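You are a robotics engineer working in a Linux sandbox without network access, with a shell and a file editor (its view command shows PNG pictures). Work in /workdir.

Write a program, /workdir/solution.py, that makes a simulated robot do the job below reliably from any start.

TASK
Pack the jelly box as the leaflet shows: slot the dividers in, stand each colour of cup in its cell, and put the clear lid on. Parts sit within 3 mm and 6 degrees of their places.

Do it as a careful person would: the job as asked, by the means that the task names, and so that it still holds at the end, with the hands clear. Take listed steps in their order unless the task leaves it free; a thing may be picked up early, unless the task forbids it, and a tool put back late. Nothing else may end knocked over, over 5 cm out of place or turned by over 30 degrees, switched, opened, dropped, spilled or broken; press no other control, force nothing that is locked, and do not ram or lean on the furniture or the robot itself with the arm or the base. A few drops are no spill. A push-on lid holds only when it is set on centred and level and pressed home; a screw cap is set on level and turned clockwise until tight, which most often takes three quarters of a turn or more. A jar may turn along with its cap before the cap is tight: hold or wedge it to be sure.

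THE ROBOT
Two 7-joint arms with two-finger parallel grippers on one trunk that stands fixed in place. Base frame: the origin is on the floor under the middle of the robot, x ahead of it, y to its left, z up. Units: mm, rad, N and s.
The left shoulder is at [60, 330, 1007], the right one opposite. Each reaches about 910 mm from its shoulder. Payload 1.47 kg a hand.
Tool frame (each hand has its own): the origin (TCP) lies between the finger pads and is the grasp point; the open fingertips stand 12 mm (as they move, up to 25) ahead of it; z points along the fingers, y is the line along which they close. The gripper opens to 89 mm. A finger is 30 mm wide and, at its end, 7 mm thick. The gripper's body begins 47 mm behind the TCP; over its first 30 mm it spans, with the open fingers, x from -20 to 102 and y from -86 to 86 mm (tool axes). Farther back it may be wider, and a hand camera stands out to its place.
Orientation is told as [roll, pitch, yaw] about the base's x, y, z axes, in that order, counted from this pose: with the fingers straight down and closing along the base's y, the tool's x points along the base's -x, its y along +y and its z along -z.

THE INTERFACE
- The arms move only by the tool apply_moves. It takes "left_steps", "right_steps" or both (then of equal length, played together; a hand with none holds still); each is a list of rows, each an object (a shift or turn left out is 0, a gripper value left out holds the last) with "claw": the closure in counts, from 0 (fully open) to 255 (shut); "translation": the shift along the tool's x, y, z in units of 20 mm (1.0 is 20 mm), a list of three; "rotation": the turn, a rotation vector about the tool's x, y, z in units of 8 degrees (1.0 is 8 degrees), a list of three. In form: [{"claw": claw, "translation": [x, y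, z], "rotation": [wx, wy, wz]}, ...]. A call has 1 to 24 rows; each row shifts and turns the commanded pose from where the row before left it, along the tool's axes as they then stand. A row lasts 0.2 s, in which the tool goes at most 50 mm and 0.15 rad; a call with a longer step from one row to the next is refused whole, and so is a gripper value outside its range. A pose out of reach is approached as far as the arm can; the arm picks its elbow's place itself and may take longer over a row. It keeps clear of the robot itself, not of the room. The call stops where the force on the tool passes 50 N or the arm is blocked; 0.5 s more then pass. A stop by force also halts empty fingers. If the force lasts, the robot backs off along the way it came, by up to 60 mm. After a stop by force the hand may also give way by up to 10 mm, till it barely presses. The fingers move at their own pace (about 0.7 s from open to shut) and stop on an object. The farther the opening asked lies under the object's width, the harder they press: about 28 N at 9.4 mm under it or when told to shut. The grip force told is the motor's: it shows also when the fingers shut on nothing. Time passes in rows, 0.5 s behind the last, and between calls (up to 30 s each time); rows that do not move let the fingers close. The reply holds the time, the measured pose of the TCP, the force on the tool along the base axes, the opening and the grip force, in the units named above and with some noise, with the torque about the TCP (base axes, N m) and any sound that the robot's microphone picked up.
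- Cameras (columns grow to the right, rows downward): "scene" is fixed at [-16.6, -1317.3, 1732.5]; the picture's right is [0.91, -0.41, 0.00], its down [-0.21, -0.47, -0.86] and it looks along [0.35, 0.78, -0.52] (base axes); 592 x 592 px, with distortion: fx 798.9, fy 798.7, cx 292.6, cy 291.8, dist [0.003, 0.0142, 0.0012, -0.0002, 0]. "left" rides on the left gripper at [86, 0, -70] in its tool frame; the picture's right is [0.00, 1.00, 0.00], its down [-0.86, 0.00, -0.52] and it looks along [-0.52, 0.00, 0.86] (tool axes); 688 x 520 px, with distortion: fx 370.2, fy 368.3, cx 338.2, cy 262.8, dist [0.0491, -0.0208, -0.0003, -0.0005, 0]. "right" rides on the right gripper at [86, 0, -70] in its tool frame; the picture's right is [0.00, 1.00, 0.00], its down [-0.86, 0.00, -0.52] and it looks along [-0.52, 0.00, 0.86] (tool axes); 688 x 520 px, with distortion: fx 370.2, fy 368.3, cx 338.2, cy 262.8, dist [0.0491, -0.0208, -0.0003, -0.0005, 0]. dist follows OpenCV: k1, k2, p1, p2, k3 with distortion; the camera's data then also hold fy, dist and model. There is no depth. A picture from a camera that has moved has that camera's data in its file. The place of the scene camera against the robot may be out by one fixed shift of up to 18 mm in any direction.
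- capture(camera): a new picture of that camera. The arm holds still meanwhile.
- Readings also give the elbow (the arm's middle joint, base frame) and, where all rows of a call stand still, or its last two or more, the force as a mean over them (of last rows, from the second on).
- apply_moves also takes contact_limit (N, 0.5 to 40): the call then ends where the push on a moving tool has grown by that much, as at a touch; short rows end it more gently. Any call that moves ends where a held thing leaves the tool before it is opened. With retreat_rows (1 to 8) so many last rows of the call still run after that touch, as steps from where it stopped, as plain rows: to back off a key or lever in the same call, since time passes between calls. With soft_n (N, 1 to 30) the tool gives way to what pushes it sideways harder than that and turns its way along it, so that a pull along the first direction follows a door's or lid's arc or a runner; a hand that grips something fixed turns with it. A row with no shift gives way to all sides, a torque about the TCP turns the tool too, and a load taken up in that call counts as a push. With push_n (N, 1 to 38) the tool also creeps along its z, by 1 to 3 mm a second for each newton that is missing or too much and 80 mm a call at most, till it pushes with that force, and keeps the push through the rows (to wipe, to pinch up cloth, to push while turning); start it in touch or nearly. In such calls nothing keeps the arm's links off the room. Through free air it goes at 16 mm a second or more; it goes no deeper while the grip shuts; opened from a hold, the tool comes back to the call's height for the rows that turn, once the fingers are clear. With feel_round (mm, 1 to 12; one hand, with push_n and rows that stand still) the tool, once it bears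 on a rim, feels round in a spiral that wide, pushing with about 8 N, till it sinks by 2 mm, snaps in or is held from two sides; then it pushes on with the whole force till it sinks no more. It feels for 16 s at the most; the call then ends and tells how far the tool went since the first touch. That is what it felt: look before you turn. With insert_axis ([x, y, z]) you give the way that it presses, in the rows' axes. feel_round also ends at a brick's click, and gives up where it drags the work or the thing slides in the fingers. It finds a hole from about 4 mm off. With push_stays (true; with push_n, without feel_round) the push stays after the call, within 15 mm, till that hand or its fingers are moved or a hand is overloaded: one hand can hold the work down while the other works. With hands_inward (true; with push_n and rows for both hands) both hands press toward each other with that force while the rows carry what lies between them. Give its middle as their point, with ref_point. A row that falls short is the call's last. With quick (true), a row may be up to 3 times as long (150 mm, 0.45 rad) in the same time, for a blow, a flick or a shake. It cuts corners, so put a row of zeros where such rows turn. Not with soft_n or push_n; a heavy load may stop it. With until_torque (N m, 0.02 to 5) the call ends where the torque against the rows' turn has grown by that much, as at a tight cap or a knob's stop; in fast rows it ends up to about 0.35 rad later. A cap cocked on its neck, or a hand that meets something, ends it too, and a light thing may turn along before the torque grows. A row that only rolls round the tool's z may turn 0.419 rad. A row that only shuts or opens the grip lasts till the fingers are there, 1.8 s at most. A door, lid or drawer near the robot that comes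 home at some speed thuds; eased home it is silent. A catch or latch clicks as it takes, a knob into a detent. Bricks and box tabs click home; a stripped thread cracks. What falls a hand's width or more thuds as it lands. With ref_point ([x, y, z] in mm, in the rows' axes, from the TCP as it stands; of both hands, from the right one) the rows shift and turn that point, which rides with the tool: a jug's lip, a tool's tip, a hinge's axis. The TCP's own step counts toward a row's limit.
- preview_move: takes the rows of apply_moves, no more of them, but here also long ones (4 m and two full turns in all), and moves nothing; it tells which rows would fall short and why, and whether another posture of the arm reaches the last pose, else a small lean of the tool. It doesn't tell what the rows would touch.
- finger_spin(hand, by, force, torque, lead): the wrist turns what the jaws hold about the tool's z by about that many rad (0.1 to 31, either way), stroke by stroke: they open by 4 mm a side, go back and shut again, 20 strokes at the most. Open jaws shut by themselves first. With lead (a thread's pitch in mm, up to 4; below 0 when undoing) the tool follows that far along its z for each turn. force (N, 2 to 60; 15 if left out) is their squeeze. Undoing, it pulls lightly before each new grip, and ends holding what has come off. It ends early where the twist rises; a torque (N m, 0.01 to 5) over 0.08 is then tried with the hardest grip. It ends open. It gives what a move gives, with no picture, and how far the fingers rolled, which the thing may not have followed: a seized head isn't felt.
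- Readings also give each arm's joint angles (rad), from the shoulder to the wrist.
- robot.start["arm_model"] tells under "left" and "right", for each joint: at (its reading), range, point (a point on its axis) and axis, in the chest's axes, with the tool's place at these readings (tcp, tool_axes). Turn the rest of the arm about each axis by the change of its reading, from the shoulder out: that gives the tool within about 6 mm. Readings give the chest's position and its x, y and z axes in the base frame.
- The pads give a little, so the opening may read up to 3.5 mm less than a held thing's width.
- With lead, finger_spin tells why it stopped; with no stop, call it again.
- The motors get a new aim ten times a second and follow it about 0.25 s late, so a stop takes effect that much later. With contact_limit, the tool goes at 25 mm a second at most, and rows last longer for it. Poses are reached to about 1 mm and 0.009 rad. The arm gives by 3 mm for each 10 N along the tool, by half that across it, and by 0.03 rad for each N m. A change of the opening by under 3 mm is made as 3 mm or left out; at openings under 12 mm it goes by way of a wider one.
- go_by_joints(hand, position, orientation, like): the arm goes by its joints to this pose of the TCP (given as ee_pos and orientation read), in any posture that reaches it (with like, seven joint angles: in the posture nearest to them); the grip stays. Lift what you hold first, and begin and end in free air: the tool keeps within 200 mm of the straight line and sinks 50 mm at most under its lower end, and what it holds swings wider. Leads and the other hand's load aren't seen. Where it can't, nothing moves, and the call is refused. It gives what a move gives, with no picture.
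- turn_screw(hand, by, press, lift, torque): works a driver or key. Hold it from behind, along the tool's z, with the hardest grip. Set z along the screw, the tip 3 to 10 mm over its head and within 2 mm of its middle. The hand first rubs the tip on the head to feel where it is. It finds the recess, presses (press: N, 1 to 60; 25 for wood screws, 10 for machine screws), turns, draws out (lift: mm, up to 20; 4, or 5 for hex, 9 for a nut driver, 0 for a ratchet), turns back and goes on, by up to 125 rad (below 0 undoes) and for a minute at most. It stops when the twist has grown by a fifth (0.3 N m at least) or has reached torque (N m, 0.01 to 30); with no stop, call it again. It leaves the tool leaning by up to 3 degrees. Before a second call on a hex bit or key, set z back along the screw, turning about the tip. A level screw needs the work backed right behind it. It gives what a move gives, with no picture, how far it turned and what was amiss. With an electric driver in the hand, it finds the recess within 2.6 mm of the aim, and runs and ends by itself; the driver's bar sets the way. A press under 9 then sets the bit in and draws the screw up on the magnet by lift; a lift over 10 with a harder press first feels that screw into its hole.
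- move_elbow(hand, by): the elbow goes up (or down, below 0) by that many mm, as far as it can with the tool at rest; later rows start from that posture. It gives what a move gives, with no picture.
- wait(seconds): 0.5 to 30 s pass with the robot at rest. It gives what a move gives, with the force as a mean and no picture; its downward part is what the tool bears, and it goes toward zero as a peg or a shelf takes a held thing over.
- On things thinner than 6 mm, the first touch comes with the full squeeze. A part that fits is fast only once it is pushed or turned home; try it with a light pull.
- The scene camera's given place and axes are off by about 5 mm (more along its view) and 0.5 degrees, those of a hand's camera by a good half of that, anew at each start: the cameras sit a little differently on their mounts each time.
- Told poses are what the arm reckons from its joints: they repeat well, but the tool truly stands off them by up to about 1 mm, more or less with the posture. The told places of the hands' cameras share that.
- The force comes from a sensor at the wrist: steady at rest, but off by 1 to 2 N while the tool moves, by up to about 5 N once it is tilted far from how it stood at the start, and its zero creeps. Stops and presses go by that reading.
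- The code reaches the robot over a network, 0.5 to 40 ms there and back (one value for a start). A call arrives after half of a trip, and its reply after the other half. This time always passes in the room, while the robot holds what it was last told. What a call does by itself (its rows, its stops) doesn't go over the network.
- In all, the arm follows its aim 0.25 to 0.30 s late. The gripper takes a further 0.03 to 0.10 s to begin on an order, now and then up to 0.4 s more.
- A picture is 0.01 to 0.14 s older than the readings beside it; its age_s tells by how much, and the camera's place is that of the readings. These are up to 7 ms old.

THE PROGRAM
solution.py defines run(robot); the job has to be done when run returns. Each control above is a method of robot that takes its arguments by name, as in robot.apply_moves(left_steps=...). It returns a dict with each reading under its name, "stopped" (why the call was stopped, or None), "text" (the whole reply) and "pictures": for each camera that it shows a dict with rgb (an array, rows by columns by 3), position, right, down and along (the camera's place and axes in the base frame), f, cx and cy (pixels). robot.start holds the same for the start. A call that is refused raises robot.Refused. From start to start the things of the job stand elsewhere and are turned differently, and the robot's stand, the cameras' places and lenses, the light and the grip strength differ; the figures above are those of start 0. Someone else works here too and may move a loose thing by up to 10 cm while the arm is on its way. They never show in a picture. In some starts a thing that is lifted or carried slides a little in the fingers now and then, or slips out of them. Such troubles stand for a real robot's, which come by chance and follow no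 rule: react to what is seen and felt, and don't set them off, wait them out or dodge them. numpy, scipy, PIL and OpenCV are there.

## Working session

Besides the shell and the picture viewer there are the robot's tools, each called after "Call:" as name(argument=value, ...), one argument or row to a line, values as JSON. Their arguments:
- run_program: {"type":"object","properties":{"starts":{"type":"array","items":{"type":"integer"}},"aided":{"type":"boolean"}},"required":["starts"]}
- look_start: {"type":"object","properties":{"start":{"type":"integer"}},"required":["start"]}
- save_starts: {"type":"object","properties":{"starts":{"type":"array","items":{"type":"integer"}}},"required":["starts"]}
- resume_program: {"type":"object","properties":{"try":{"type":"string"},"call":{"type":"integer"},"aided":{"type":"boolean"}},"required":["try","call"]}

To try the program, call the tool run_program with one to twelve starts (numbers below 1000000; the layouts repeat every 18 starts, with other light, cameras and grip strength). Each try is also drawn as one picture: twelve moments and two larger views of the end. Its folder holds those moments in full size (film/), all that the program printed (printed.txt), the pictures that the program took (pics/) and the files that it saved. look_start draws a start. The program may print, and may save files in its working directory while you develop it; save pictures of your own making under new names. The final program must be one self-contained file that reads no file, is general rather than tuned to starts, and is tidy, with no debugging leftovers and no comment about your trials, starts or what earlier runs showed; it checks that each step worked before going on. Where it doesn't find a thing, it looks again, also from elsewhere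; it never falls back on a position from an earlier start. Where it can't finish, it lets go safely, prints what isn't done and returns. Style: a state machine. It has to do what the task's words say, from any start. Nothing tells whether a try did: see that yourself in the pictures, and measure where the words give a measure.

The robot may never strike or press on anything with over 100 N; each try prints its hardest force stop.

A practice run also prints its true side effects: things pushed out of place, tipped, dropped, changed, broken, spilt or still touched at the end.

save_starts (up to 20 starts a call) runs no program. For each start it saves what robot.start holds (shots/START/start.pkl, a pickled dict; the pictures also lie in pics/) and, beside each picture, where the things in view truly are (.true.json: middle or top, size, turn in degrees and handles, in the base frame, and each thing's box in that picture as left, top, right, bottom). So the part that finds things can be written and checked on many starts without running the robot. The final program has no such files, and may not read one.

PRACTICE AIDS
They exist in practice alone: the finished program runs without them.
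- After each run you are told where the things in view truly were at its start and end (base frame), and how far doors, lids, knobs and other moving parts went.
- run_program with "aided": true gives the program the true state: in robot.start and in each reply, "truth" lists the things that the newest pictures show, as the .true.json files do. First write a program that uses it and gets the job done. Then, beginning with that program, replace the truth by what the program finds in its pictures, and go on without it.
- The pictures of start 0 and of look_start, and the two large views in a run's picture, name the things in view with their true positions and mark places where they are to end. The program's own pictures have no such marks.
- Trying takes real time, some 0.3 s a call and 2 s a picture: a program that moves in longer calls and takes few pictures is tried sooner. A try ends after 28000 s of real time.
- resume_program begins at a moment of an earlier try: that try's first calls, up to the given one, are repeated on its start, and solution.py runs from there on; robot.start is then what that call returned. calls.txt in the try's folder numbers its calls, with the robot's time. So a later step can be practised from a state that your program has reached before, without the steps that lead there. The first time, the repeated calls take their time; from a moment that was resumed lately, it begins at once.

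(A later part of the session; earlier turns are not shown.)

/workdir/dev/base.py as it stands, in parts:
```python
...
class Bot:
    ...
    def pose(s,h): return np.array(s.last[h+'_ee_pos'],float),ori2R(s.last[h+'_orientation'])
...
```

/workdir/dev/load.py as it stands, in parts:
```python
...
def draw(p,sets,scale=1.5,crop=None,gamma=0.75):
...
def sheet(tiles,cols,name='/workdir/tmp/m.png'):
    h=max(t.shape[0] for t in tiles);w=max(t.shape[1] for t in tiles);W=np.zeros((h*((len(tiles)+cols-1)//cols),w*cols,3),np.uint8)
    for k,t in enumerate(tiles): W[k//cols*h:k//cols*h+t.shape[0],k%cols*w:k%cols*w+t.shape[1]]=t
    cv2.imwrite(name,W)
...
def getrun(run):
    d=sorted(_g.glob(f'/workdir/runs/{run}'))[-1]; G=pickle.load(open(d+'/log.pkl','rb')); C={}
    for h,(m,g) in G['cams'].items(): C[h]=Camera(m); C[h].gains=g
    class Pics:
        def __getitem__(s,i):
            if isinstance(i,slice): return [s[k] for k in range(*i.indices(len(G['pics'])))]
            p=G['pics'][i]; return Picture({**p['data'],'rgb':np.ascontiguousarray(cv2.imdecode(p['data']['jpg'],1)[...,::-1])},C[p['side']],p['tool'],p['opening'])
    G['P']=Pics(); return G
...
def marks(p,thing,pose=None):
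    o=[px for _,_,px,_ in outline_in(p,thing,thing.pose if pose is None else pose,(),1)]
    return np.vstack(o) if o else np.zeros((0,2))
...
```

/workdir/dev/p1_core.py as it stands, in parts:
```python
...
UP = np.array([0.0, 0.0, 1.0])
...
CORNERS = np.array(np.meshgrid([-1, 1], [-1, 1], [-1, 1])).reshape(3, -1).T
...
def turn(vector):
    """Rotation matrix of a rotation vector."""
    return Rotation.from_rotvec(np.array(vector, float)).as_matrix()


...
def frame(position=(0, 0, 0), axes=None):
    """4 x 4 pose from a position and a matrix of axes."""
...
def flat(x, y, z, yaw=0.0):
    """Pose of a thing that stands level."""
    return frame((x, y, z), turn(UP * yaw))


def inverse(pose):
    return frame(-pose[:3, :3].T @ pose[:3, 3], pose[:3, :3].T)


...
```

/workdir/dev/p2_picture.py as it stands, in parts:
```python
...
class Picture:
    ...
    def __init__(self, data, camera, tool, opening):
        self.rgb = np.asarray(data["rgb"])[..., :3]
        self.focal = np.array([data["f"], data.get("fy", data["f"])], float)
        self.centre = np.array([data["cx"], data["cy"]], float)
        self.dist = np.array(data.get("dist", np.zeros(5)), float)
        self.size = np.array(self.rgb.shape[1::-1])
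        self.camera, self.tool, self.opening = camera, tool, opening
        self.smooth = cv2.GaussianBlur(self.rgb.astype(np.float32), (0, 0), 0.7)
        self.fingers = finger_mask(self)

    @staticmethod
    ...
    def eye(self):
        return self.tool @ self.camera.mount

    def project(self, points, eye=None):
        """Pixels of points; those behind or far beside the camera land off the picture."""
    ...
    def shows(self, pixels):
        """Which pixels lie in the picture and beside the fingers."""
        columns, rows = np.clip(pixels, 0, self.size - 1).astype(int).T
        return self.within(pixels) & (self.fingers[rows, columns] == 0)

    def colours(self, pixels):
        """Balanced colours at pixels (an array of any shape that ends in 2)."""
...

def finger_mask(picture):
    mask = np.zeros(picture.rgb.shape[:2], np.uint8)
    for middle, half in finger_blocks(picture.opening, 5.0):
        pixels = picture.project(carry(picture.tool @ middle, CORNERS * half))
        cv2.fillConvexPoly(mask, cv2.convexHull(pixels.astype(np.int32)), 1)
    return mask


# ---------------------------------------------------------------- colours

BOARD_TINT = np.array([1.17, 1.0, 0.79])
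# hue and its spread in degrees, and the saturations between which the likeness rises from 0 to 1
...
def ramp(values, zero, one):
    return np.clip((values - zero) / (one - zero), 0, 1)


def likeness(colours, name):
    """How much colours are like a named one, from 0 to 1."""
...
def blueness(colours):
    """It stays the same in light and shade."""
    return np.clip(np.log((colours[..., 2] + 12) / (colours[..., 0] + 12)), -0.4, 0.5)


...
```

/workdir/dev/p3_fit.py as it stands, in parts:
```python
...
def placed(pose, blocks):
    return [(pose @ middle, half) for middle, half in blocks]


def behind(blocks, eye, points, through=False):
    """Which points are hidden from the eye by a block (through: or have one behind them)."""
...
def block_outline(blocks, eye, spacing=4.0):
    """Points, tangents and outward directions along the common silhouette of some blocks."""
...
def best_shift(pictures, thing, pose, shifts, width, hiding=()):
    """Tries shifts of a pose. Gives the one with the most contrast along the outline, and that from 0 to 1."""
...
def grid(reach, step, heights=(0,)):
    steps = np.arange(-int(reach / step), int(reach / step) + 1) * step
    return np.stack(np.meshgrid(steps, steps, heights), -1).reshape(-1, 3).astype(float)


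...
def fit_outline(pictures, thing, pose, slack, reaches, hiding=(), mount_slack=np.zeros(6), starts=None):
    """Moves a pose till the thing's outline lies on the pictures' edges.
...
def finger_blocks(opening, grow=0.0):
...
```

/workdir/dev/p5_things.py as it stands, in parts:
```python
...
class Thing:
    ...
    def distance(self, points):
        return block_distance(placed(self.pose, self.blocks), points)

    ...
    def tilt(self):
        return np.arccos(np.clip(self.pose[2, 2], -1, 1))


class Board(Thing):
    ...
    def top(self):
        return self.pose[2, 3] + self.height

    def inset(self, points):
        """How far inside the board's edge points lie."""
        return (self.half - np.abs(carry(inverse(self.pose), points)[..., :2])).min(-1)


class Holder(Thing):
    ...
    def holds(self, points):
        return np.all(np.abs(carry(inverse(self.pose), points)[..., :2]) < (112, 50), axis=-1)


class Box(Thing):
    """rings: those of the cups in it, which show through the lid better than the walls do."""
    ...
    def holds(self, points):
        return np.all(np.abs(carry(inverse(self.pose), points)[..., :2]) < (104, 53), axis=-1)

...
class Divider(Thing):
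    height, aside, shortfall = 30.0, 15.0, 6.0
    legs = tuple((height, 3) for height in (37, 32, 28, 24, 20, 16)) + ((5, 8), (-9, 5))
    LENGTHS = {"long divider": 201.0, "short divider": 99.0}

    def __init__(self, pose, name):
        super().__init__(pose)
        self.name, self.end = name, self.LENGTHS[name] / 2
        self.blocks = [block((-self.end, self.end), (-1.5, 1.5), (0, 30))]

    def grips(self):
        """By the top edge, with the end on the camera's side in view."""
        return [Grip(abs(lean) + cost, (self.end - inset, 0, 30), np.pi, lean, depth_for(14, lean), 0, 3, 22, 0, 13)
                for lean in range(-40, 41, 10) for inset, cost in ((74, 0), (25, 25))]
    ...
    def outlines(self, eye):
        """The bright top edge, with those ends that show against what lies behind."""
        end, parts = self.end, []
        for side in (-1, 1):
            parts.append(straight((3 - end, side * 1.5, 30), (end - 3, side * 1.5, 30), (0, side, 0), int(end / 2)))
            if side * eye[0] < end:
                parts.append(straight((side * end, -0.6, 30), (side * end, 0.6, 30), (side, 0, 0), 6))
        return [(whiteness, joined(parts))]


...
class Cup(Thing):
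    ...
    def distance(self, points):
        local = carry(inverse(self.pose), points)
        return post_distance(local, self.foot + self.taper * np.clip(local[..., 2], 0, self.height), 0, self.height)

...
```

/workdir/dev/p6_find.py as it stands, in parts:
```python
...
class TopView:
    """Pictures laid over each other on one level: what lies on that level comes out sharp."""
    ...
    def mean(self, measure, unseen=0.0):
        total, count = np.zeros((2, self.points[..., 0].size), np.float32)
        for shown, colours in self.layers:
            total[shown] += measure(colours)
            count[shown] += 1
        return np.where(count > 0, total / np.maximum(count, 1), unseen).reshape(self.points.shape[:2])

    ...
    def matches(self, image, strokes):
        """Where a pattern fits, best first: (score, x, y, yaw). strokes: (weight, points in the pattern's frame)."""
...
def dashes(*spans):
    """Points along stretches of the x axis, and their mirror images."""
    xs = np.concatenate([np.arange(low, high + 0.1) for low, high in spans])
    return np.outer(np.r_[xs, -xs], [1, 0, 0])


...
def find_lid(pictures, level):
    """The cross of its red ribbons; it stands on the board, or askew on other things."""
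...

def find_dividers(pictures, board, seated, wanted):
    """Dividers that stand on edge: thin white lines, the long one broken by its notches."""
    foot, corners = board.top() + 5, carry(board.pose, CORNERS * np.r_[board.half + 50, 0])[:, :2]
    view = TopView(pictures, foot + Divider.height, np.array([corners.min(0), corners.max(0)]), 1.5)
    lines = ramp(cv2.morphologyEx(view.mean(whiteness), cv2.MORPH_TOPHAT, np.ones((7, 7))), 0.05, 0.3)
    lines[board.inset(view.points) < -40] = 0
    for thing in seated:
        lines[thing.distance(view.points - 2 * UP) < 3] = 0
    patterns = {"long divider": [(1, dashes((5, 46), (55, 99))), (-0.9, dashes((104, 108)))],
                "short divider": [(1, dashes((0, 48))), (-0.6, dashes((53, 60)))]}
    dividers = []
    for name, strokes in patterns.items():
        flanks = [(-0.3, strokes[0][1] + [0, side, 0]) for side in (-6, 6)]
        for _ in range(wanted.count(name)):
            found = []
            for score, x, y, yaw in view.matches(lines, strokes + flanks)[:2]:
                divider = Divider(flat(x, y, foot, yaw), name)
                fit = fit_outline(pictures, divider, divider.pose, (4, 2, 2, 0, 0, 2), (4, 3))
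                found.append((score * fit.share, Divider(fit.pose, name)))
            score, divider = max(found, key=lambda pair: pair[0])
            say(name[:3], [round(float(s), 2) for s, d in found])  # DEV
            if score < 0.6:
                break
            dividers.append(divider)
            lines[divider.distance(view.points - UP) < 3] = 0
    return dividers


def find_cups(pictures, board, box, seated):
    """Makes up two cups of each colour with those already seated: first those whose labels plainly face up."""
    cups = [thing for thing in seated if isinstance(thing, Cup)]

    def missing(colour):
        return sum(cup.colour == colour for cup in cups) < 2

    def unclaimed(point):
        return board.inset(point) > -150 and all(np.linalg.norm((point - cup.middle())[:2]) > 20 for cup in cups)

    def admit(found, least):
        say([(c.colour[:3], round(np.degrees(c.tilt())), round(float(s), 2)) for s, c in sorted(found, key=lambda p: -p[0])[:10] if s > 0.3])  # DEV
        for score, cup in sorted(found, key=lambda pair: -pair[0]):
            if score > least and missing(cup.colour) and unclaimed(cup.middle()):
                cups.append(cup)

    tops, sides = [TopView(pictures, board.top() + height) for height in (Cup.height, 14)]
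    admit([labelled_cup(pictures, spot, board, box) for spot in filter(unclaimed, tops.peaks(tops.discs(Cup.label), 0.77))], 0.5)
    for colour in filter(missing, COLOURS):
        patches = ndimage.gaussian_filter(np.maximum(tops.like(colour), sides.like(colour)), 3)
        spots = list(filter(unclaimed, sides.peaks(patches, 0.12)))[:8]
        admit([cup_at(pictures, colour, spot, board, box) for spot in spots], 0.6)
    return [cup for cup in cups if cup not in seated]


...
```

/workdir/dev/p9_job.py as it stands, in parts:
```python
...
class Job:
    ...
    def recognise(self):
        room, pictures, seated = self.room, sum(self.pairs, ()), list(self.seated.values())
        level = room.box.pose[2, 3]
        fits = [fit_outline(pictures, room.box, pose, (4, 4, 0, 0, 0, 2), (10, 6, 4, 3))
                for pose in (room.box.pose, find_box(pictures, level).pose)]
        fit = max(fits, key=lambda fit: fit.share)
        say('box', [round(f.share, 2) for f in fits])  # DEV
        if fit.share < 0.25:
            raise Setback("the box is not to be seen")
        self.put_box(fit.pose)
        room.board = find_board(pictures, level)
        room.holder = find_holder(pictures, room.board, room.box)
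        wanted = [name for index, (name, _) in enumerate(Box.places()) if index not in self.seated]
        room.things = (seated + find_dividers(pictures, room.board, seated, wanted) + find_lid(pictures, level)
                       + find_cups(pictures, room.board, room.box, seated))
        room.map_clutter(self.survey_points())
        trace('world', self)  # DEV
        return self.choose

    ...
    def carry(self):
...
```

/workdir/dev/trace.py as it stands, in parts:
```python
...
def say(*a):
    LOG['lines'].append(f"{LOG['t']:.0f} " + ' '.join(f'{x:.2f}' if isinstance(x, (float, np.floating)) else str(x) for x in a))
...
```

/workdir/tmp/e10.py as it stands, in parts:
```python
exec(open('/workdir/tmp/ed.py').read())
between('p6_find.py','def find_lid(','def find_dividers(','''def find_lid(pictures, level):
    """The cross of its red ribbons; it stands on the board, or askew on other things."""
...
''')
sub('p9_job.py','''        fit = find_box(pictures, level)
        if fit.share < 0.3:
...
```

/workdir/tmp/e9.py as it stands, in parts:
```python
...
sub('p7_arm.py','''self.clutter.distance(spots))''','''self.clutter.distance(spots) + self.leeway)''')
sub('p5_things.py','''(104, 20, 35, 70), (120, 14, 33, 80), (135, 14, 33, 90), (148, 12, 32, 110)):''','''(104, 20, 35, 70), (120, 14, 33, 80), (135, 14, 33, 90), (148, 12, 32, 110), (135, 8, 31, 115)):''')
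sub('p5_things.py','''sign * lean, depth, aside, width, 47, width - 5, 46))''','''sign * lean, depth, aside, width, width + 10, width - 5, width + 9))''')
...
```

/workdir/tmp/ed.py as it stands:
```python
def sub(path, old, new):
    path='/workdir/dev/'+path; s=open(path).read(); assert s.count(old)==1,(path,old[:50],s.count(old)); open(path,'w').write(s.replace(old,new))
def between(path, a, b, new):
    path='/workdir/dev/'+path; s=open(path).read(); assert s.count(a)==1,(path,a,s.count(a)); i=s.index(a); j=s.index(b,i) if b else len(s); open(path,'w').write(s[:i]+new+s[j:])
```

View /workdir/tmp/m.png

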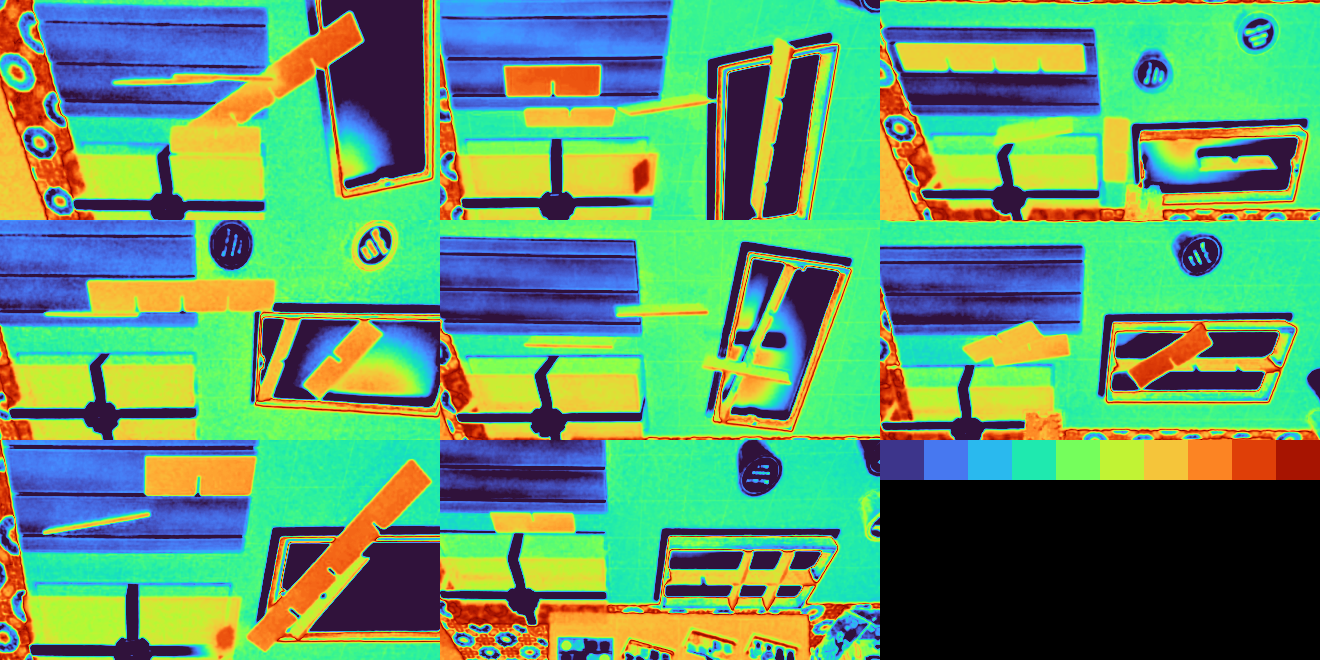

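```bash
cd /workdir && grep -h " lon \[\| sho \[" runs/01*/log.txt | sed 's/[][,]//g' | awk '{m=$3>$4?$3:$4; print $2,m}' | sort | uniq -c | awk '{printf "%s%s×%s ",$2,$3,$1}'; cat > tmp/e11.py <<'E'
exec(open('/workdir/tmp/ed.py').read())
sub('p2_picture.py','''        self.fingers = finger_mask(self)
''','''        self.fingers = self.mask(placed(tool, finger_blocks(opening, 5.0)))
''')
between('p2_picture.py','\ndef finger_mask','\n\n# ---------------------------------------------------------------- colours','''    def mask(self, blocks):
        """The pixels that some blocks take up."""
        mask = np.zeros(self.rgb.shape[:2], np.uint8)
        for middle, half in blocks:
            cv2.fillConvexPoly(mask, cv2.convexHull(self.project(carry(middle, CORNERS * half)).astype(np.int32)), 1)
        return mask
''')
s=open('/workdir/dev/p2_picture.py').read()+'''

def pallor(colours):
    """How much colours are like the dividers' warm white, in light or shade, from 0 to 1."""
    return ramp((colours.min(-1) + 12) / (colours.max(-1) + 12), 0.7, 0.82) * ramp(blueness(colours), 0.03, -0.05)
'''
open('/workdir/dev/p2_picture.py','w').write(s)
between('p6_find.py','def find_dividers(','def find_cups(','''def find_dividers(pictures, board, box, known, wanted):
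    """First those that stand in the holder: thin white lines, the long one broken by its notches. Then the others."""
    foot, corners = board.top() + 5, carry(board.pose, CORNERS * np.r_[board.half + 50, 0])[:, :2]
    view = TopView(pictures, foot + Divider.height, np.array([corners.min(0), corners.max(0)]), 1.5)
    lines = ramp(cv2.morphologyEx(view.mean(whiteness), cv2.MORPH_TOPHAT, np.ones((7, 7))), 0.05, 0.3)
    lines[(box.distance(view.points) < 15) | box.holds(view.points) | (board.inset(view.points) < -40)] = 0
    patterns = {"long divider": [(1, dashes((5, 46), (55, 99))), (-0.9, dashes((104, 108)))],
                "short divider": [(1, dashes((0, 48))), (-0.6, dashes((53, 60)))]}
    dividers, missing = [], [name for name in wanted if name in patterns]
    while missing:
        found = []
        for name in sorted(set(missing)):
            flanks = [(-0.3, patterns[name][0][1] + [0, side, 0]) for side in (-6, 6)]
            for score, x, y, yaw in view.matches(lines, patterns[name] + flanks)[:2]:
                divider = Divider(flat(x, y, foot, yaw), name)
                fit = fit_outline(pictures, divider, divider.pose, (4, 2, 2, 0, 0, 2), (4, 3))
                found.append((score * fit.share, Divider(fit.pose, name)))
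        score, divider = max(found, key=lambda pair: pair[0])
        say(divider.name[:3], [round(float(s), 2) for s, d in found])  # DEV
        if score < 0.8:
            break
        dividers.append(divider)
        missing.remove(divider.name)
        lines[divider.distance(view.points - UP) < 3] = 0
    for name in missing:
        dividers += find_fallen_divider(pictures, board, known + dividers, name)
    return dividers


def pale_space(pictures, points, known):
    """How pale each point is in the pictures. What is seen against a known thing hardly counts."""
    sums = np.zeros(points.shape[:-1] + (2,), np.float32)
    for picture in pictures:
        taken = picture.mask([(middle, half + 1) for thing in known for middle, half in placed(thing.pose, thing.blocks)])
        weights = np.float32((1 - picture.fingers) * (1 - 0.85 * taken))
        image = np.dstack([np.float32(pallor(picture.smooth * picture.camera.gains)) * weights, weights])
        pixels = np.float32(picture.project(points)).reshape(len(points), -1, 2)
        sums += cv2.remap(image, pixels, None, cv2.INTER_LINEAR).reshape(sums.shape)
    space = sums[..., 0] / (sums[..., 1] + 0.5)
    for thing in known:
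        space[thing.distance(points) < 2] = 0
    return space


def find_fallen_divider(pictures, board, known, name):
    """A divider in any pose: random poses are bred till one is pale all over and has nothing pale round it."""
    step, corner, chance = 3.0, board.pose @ frame(-np.r_[board.half + 30, 6]), np.random.default_rng(0)
    cells = np.moveaxis(np.indices((*((board.half + 30) * 2 / step).astype(int), 30)), 0, -1)
    space = pale_space(pictures, carry(corner, cells * step), known)
    seeds = step * cells[(space > 0.6) & (board.inset(carry(corner, cells * step)) > 10)]
    if not len(seeds):
        return []
    end = Divider.LENGTHS[name] / 2
    along = np.linspace(3 - end, end - 3, 12)
    parts = [(1, along, [0], [-12, -4, 4, 12]), (-0.4, along, [0], [-19, 19]), (-0.4, along, [-6, 6], [-12, 12]),
             (-0.4, [-end - 4, end + 4], [0], [-10, 0, 10])]
    parts = [(weight, np.stack(np.meshgrid(*spans), -1).reshape(-1, 3)) for weight, *spans in parts]
    points = np.vstack([part for _, part in parts])
    weights = np.concatenate([np.full(len(part), weight / len(part)) for weight, part in parts])
    poses = np.c_[chance.choice(seeds, 8000), chance.uniform(0, np.pi, (8000, 3))]
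    poses[:, 4] = chance.normal(0, 0.15, 8000)
    for spread in np.geomspace(8, 0.5, 16):
        spots = Rotation.from_euler("xyz", poses[:, 3:]).as_matrix() @ points.T + poses[:, :3, None]
        scores = ndimage.map_coordinates(space, spots.transpose(1, 0, 2) / step, order=1, mode="nearest") @ weights
        best = poses[np.argsort(-scores)[:80]]
        jolts = chance.normal(0, spread, (1500, 6)) * (chance.random((1500, 6)) < 0.5) / [1, 1, 1, 12, end, end]
        poses = np.vstack([best, chance.choice(best, 1500) + jolts])
    divider = Divider(corner @ frame(best[0, :3], Rotation.from_euler("xyz", best[0, 3:]).as_matrix()) @ frame(-UP * 15), name)
    divider.fallen = True
    if divider.pose[2, 2] < 0:
        divider.pose = divider.pose @ divider.OVERTURN
    fit = fit_outline(pictures, divider, divider.pose, (3, 3, 3, 8, 2, 2), (5, 4, 3))
    divider.raw = divider.pose; divider.score = scores.max(), fit.share; say('fallen', name, scores.max(), fit.share)  # DEV
    divider.pose = fit.pose
    return [divider] if scores.max() > 0.3 else []


''')
sub('p9_job.py','''        room.things = (seated + find_dividers(pictures, room.board, seated, wanted) + find_lid(pictures, level)
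                       + find_cups(pictures, room.board, room.box, seated))
''','''        room.things = seated + find_lid(pictures, level)
        room.things += find_dividers(pictures, room.board, room.box, room.things, wanted)
        room.things += find_cups(pictures, room.board, room.box, seated)
''')
sub('p5_things.py','''    LENGTHS = {"long divider": 201.0, "short divider": 99.0}
''','''    LENGTHS = {"long divider": 201.0, "short divider": 99.0}
    OVERTURN = frame(UP * 30, np.diag([1.0, -1.0, -1.0]))
''')
sub('p5_things.py','''        self.name, self.end = name, self.LENGTHS[name] / 2
''','''        self.name, self.end, self.fallen = name, self.LENGTHS[name] / 2, False
''')
sub('p5_things.py','''        """The bright top edge, with those ends that show against what lies behind."""
''','''        """The bright top edge, with those ends that show against what lies behind; of a fallen one, all that is pale."""
        if self.fallen:
            return [(pallor, block_outline(self.blocks, eye, 3.0))]
''')
E
python3 tmp/e11.py; cat > tmp/f1.py <<'E'
exec(open('/workdir/dev/load.py').read())
import time,sys
T=[]
for r in (19,22,24,26,28,31,33,35):
    G=getrun(f'012_start{r}'); n=len(G['pics']); P=G['P'][n-24:n]; w=[e for e in G['events'] if e['kind']=='world'][-1]
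    tr={}
    for i in range(n-24,n):
        for t in G['pics'][i]['truth']:
            if 'divider' in t['name'] and 'holder' not in t['name']: tr[tuple(t['centre'])]=t
    board,box=Board(w['board']),Box(w['box']); t=time.time(); known=find_lid(P,board.top()); wanted=['long divider']+['short divider']*3
    D=find_dividers(P,board,box,known,wanted); row=[]
    for d in D:
        b=min([t for t in tr.values() if t['name']==d.name],key=lambda t:np.linalg.norm(d.middle()-t['centre']))
        row.append(f"{d.name[0]}{(d.middle()-b['centre']).round()} {np.degrees(d.tilt()):.0f}/{b['tilt']}"+(' %.2f %.2f'%d.score if d.fallen else ''))
    print(r,f"{time.time()-t:.0f}s",' | '.join(row))
    C=np.array(list(tr)); c=(C.min(0)+C.max(0))/2
    p=max(P,key=lambda p:p.shows(p.project(C)).sum()-np.linalg.norm(p.project(c[None])[0]-[344,150])/400)
    u=p.project(c[None])[0].astype(int); x0,y0=np.clip(u[0]-240,0,208),np.clip(u[1]-130,0,260)
    T.append(draw(p,[(marks(p,d),col) for d,col in zip(D,[(0,0,255),(255,0,0),(0,128,0),(255,0,255)])],1,(x0,y0,x0+480,y0+260)))
sheet(T,3)
E
python3 tmp/f1.py
```

```text
lon0.35×1 lon0.72×1 lon0.8×1 lon0.81×2 lon0.82×1 lon0.87×1 lon0.89×1 lon0.9×1 lon0.94×1 lon0.95×1 lon0.96×1 lon0.97×2 lon0.98×3 lon0.99×1 sho0.48×1 sho0.72×2 sho0.8×1 sho0.81×1 sho0.82×4 sho0.83×1 sho0.84×3 sho0.85×1 sho0.86×2 sho0.87×2 sho0.89×3 sho0.9×5 sho0.91×3 sho0.93×2 sho0.94×2 sho0.95×2 sho0.96×1 sho0.97×2 sho0.98×3 sho0.99×5 sho1.0×14 19 26s l[-0.  2. -3.] 94/101 0.33 0.41 | s[-1.  0.  1.] 48/47 0.54 0.56 | s[-1.  0.  1.] 50/47 0.48 0.55 | s[-1.  0.  0.] 47/47 0.53 0.57
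22 25s l[-1. -1.  1.] 8/8 0.50 0.82 | s[-1. -0.  2.] 88/90 0.53 0.73 | s[ 2. -0. -3.] 95/90 0.51 0.63 | s[-1. -0.  3.] 90/90 0.51 0.74
24 26s l[-0. -0.  1.] 89/90 0.57 0.96 | s[ 1. -0.  1.] 88/90 0.54 0.88 | s[ 1. -0.  1.] 88/90 0.55 0.88 | s[ 1. -0.  1.] 88/90 0.54 0.88
26 23s s[-0. -0.  1.] 0/0 | l[-1. -0.  2.] 93/90 0.57 0.89 | s[-0. -1.  2.] 80/80 0.53 0.82 | s[-0. -1.  2.] 78/80 0.56 0.78
28 20s s[-2.  1.  5.] 0/0 | l[1. 0. 0.] 5/5 0.36 0.58 | s[-1.  2. 18.] 20/14 0.44 0.69 | s[60. 27. 38.] 89/0 0.41 0.53
31 19s s[0. 0. 3.] 72/107 0.47 0.67 | s[-1. -0.  2.] 83/90 0.48 0.62 | s[-1. -0.  2.] 82/90 0.45 0.63
33 24s l[ 0. -0.  1.] 93/90 0.53 0.93 | s[-0. -1.  2.] 91/90 0.64 0.94 | s[-0. -1.  2.] 92/90 0.61 0.94 | s[-0. -1.  2.] 89/90 0.61 0.93Traceback (most recent call last):
  File "/workdir/tmp/f1.py", line 13, in <module>
    b=min([t for t in tr.values() if t['name']==d.name],key=lambda t:np.linalg.norm(d.middle()-t['centre']))
ValueError: min() iterable argument is empty
```

```bash
cd /workdir && cat > tmp/e12.py <<'E'
exec(open('/workdir/tmp/ed.py').read())
between('p6_find.py','def pale_space(','def find_fallen_divider(','''def pale_space(pictures, points, known):
    """How pale each point is in the pictures that show it clear of the known things."""
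    blocks = [(middle, half + 1) for thing in known for middle, half in placed(thing.pose, thing.blocks)]
    sums = 0.0
    for picture in pictures:
        clear = 1.0 - (picture.fingers | picture.mask(blocks))
        image = np.float32(np.dstack([pallor(picture.smooth * picture.camera.gains) * clear, clear]))
        sums = sums + cv2.remap(image, np.float32(picture.project(points)).reshape(len(points), -1, 2), None, cv2.INTER_LINEAR)
    return (sums[..., 0] / (sums[..., 1] + 0.5)).reshape(points.shape[:-1])


''')
between('p6_find.py','def find_dividers(','    patterns = {','''def find_dividers(pictures, board, holder, known, wanted):
    """First those that stand in the holder: thin white lines, the long one broken by its notches. Then the others."""
    foot = board.top() + 5
    view = TopView(pictures, foot + Divider.height, holder.pose[:2, 3] + [[-150], [150]], 1.5)
    lines = ramp(cv2.morphologyEx(view.mean(whiteness), cv2.MORPH_TOPHAT, np.ones((7, 7))), 0.05, 0.3)
    lines[~holder.holds(view.points)] = 0
''')
sub('p6_find.py','if score < 0.8:','if score < 0.7:')
sub('p9_job.py','find_dividers(pictures, room.board, room.box, room.things','find_dividers(pictures, room.board, room.holder, room.things')
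E
python3 tmp/e12.py; sed -i 's/D=find_dividers(P,board,box,known,wanted)/D=find_dividers(P,board,find_holder(P,board,box),known,wanted)/; s/b=min(\[t for t in tr.values() if t\[.name.\]==d.name\]/b=min([t for t in tr.values() if t["name"]==d.name] or list(tr.values())/' tmp/f1.py; python3 tmp/f1.py
```

```text
19 22s l[-0.  1. -2.] 81/101 0.35 0.44 | s[-1.  0. -0.] 43/47 0.44 0.57 | s[113.  17.  45.] 29/47 0.36 0.17 | s[ -1.  85. -29.] 15/10 0.33 0.26
22 21s l[-1. -1.  1.] 8/8 0.49 0.82 | s[-1. -0.  2.] 88/90 0.53 0.73 | s[ 1. -0.  1.] 50/127 0.42 0.70 | s[ -1.  -4. -20.] 1/0 0.40 0.42
24 18s l[-0. -1.  1.] 88/90 0.57 0.96 | s[ 1. -0.  1.] 92/90 0.55 0.88 | s[ 0. -1. -3.] 3/0 0.42 0.61 | s[  1.   5. -35.] 4/0 0.35 0.56
26 19s s[-0. -0.  1.] 0/0 | l[-1. -0.  2.] 87/90 0.56 0.89 | s[-0. -1.  2.] 80/80 0.53 0.82 | s[-0. -1.  1.] 43/44 0.49 0.85
28 22s s[ 0.  4. 14.] 21/14 0.42 0.74 | s[-59.  25. -27.] 7/9 0.39 0.68 | s[-3. -1. 21.] 18/0 0.36 0.76
31 23s s[0. 0. 3.] 72/107 0.47 0.67 | s[-1. -0.  2.] 83/90 0.53 0.63 | s[-0.  0. -1.] 91/94 0.40 0.66
33 23s l[ 0. -0.  1.] 93/90 0.53 0.93 | s[-0. -1.  2.] 91/90 0.64 0.93 | s[ 0. -1.  1.] 0/0 0.38 0.58 | s[ 0. -1. 13.] 24/0 0.30 0.45
35 23s l[ 1. -6.  3.] 77/90 0.35 0.35 | s[-2. -0.  3.] 0/0 0.38 0.64 | s[ -0. -54.   0.] 1/0 0.49 0.62 | s[ 1.  2. -1.] 1/0 0.41 0.57
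```

View /workdir/tmp/m.png

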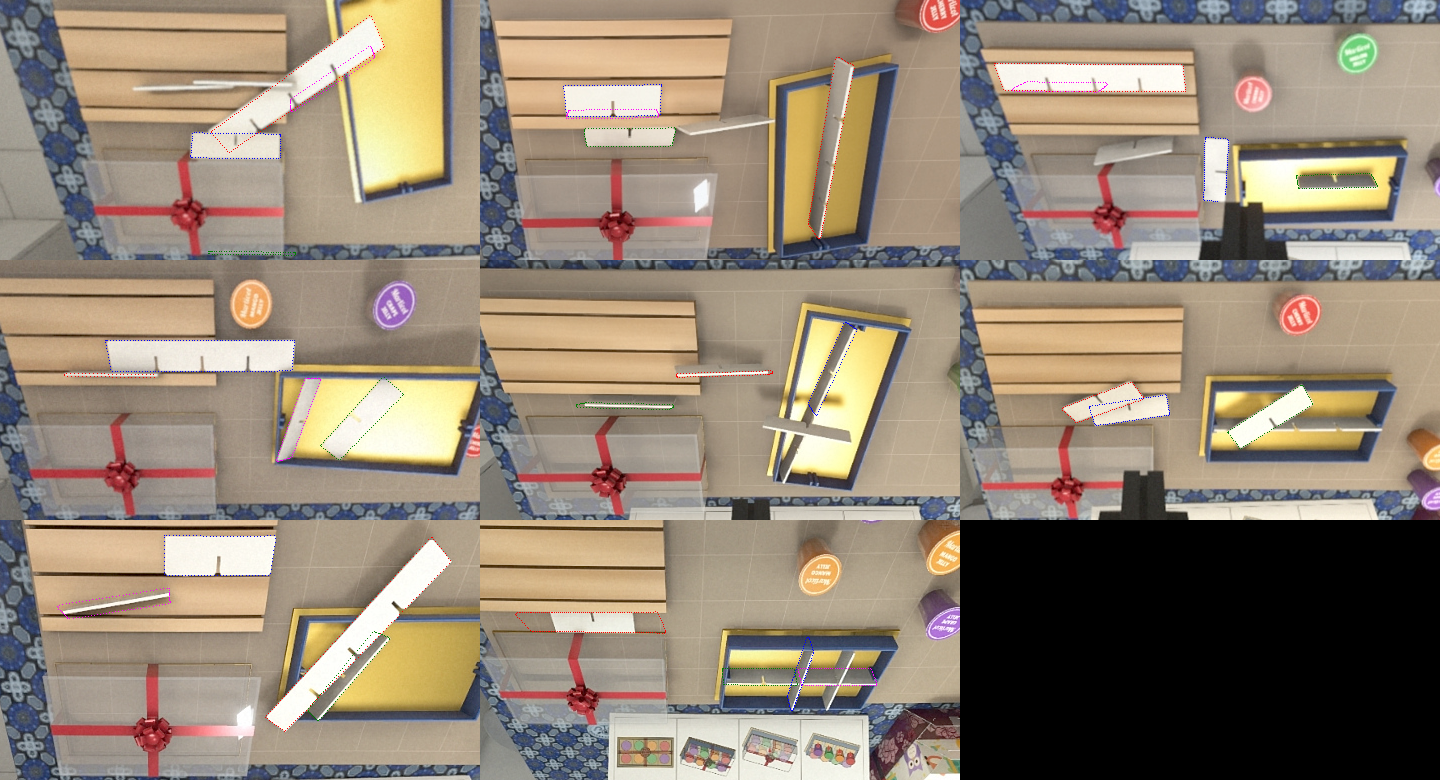

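```bash
cd /workdir && cat > tmp/f2.py <<'E'
exec(open('/workdir/dev/load.py').read())
# reference poses of all dividers in the drop runs: fits started from the truth
R={}
for r in (19,22,24,26,28,31,33,35):
    G=getrun(f'012_start{r}'); n=len(G['pics']); P=G['P'][n-24:n]; w=[e for e in G['events'] if e['kind']=='world'][-1]
    import re
    txt=open('/workdir/tmp/end012.txt').read().split(f'start {r}:')[1].split('\n')[0]
    tr=[]
    for i in range(n-24,n):
        for t in G['pics'][i]['truth']:
            if 'divider' in t['name'] and 'holder' not in t['name']: tr.append(t)
    ds=[]
    for m in re.finditer(r'(l|s) (\S+) (\S+) (\S+) (\S+);',txt):
        c=np.array(m.groups()[1:4],float); t=min(tr,key=lambda t:np.linalg.norm(c-t['centre'])); name={'l':'long','s':'short'}[m[1]]+' divider'; tilt=np.radians(t['tilt']); best=None
        for az in np.radians(np.arange(0,360,10)) if t['tilt']>0 else [0]:
            yaw=np.radians(float(m[5])); zx=np.array([np.sin(tilt)*np.cos(az),np.sin(tilt)*np.sin(az),np.cos(tilt)]); h=np.array([np.cos(yaw),np.sin(yaw),0])
            if abs(zx@h)>0.5*abs(zx[2])+0.02: continue
            x=h-UP*(zx@h)/(zx[2] if abs(zx[2])>1e-3 else 1e9); x/=np.linalg.norm(x); x-=zx*(x@zx); x/=np.linalg.norm(x)
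            for pitch in (np.radians(np.arange(-12,13,3)) if abs(t['tilt']-90)<25 else [0]):
                d=Divider(frame(c,np.c_[x,np.cross(zx,x),zx]@turn([0,0,pitch]))@frame(-UP*15),name); d.fallen=True
                s=best_shift(P[::2],d,d.pose,np.zeros((1,3)),2)[1]
                if best is None or s>best[0]: best=(s,d)
        ds.append(best[1]); print(r,name[0],t['tilt'],round(best[0],2),end=' | ')
    print(); R[r]=[(d.name,d.pose) for d in ds]
pickle.dump(R,open('/workdir/tmp/drops.pkl','wb'))
E
cat > tmp/end012.txt <<'E'
start 19: l 499 -119 795 -58; s 488 -161 809 -90; s 493 -223 801 -88; s 553 -179 797 -90;
start 22: l 655 48 802 12; s 617 -67 799 -87; s 636 -167 779 -89; s 597 -185 787 -89;
start 24: l 463 -145 787 -90; s 603 142 788 -88; s 556 -115 784 -78; s 596 -17 770 -5;
start 26: l 505 -98 787 -90; s 576 85 796 -34; s 576 14 793 -15; s 521 -195 789 -90;
start 28: l 506 97 788 -19; s 455 -8 795 -93; s 517 88 817 -99; s 496 -115 784 -92;
start 31: l 575 11 788 -90; s 557 -26 803 -52; s 547 -228 782 -63; s 565 -194 770 -80;
start 33: l 602 10 800 145; s 524 -124 787 -90; s 561 -218 801 -81; s 635 22 788 -30;
start 35: l 728 96 788 -91; s 729 147 788 -1; s 728 96 788 -1; s 656 -174 770 -90;
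E
python3 tmp/f2.py; cat > tmp/f3.py <<'E'
exec(open('/workdir/dev/load.py').read())
R=pickle.load(open('/workdir/tmp/drops.pkl','rb'))
pale=lambda c:(c.min(-1)+12)/(c.max(-1)+12)
for r,L in R.items():
    G=getrun(f'012_start{r}'); n=len(G['pics']); P=G['P'][n-24:n]; w=[e for e in G['events'] if e['kind']=='world'][-1]; row=[]
    for name,pose in L:
        d=Divider(pose,name)
        if d.tilt()>0.5: continue
        C=[]
        for p in P:
            e=carry(inverse(pose),p.eye[:3,3])
            if abs(e[1])<0.3*np.linalg.norm(e): continue
            q=carry(pose,[[x,1.5*np.sign(e[1]),20] for x in np.linspace(-40,40,10)]); u=p.project(q); C.append(p.colours(u[p.shows(u)]))
        C=np.vstack(C); row.append(f"{np.percentile(pale(C),[20,50,80]).round(2).tolist()} v{np.median(C[:,1]):.0f}")
    q=carry(w['board'],grid(140,20,[9])*[2.5,1,1]); C=np.vstack([p.colours(u[p.shows(u)]) for p in P for u in [p.project(q)]]); C=C[(likeness(C,'brown')>0.5)&(pale(C)>0.62)]
    print(r,'board',np.percentile(pale(C),[20,50,80]).round(2).tolist(),np.median(C[:,1]).round(),*row)
E
python3 tmp/f3.py
```

```text
19 l 101 0.43 | 19 s 10 0.23 | 19 s 0 0.41 | 19 s 47 0.53 | 
22 l 8 0.68 | 22 s 19 0.78 | 22 s 127 0.7 | 22 s 90 0.76 | 
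24 l 90 0.96 | 24 s 0 0.54 | 24 s 15 0.79 | Traceback (most recent call last):
  File "/workdir/tmp/f2.py", line 23, in <module>
    ds.append(best[1]); print(r,name[0],t['tilt'],round(best[0],2),end=' | ')
              ~~~~^^^
TypeError: 'NoneType' object is not subscriptable
Traceback (most recent call last):
  File "/workdir/tmp/f3.py", line 2, in <module>
    R=pickle.load(open('/workdir/tmp/drops.pkl','rb'))
                  ~~~~^^^^^^^^^^^^^^^^^^^^^^^^^^^^^^^
FileNotFoundError: [Errno 2] No such file or directory: '/workdir/tmp/drops.pkl'
```

```bash
cd /workdir && wc -l dev/*.py && cat dev/build.py && cat tmp/ed.py
```

```text
    38 dev/base.py
    34 dev/brief.py
     5 dev/build.py
    24 dev/drop.py
    38 dev/exp_util.py
    66 dev/load.py
    11 dev/mont.py
   146 dev/p1_core.py
   110 dev/p2_picture.py
   175 dev/p3_fit.py
    60 dev/p4_stereo.py
   396 dev/p5_things.py
   259 dev/p6_find.py
   194 dev/p7_arm.py
   147 dev/p8_plan.py
   429 dev/p9_job.py
     7 dev/show.py
    40 dev/trace.py
  2179 total
import glob,sys
src=''.join(open(f).read() for f in sorted(glob.glob('/workdir/dev/p[0-9]*.py')))
if 'final' in sys.argv: src=''.join(l for l in src.splitlines(True) if '# DEV' not in l)
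else: src+=''.join(open(f'/workdir/dev/{n}.py').read() for n in ['trace']+sys.argv[1:])
compile(src,'solution.py','exec'); open('/workdir/solution.py','w').write(src); print(len(src.splitlines()),'lines')
def sub(path, old, new):
    path='/workdir/dev/'+path; s=open(path).read(); assert s.count(old)==1,(path,old[:50],s.count(old)); open(path,'w').write(s.replace(old,new))
def between(path, a, b, new):
    path='/workdir/dev/'+path; s=open(path).read(); assert s.count(a)==1,(path,a,s.count(a)); i=s.index(a); j=s.index(b,i) if b else len(s); open(path,'w').write(s[:i]+new+s[j:])
```

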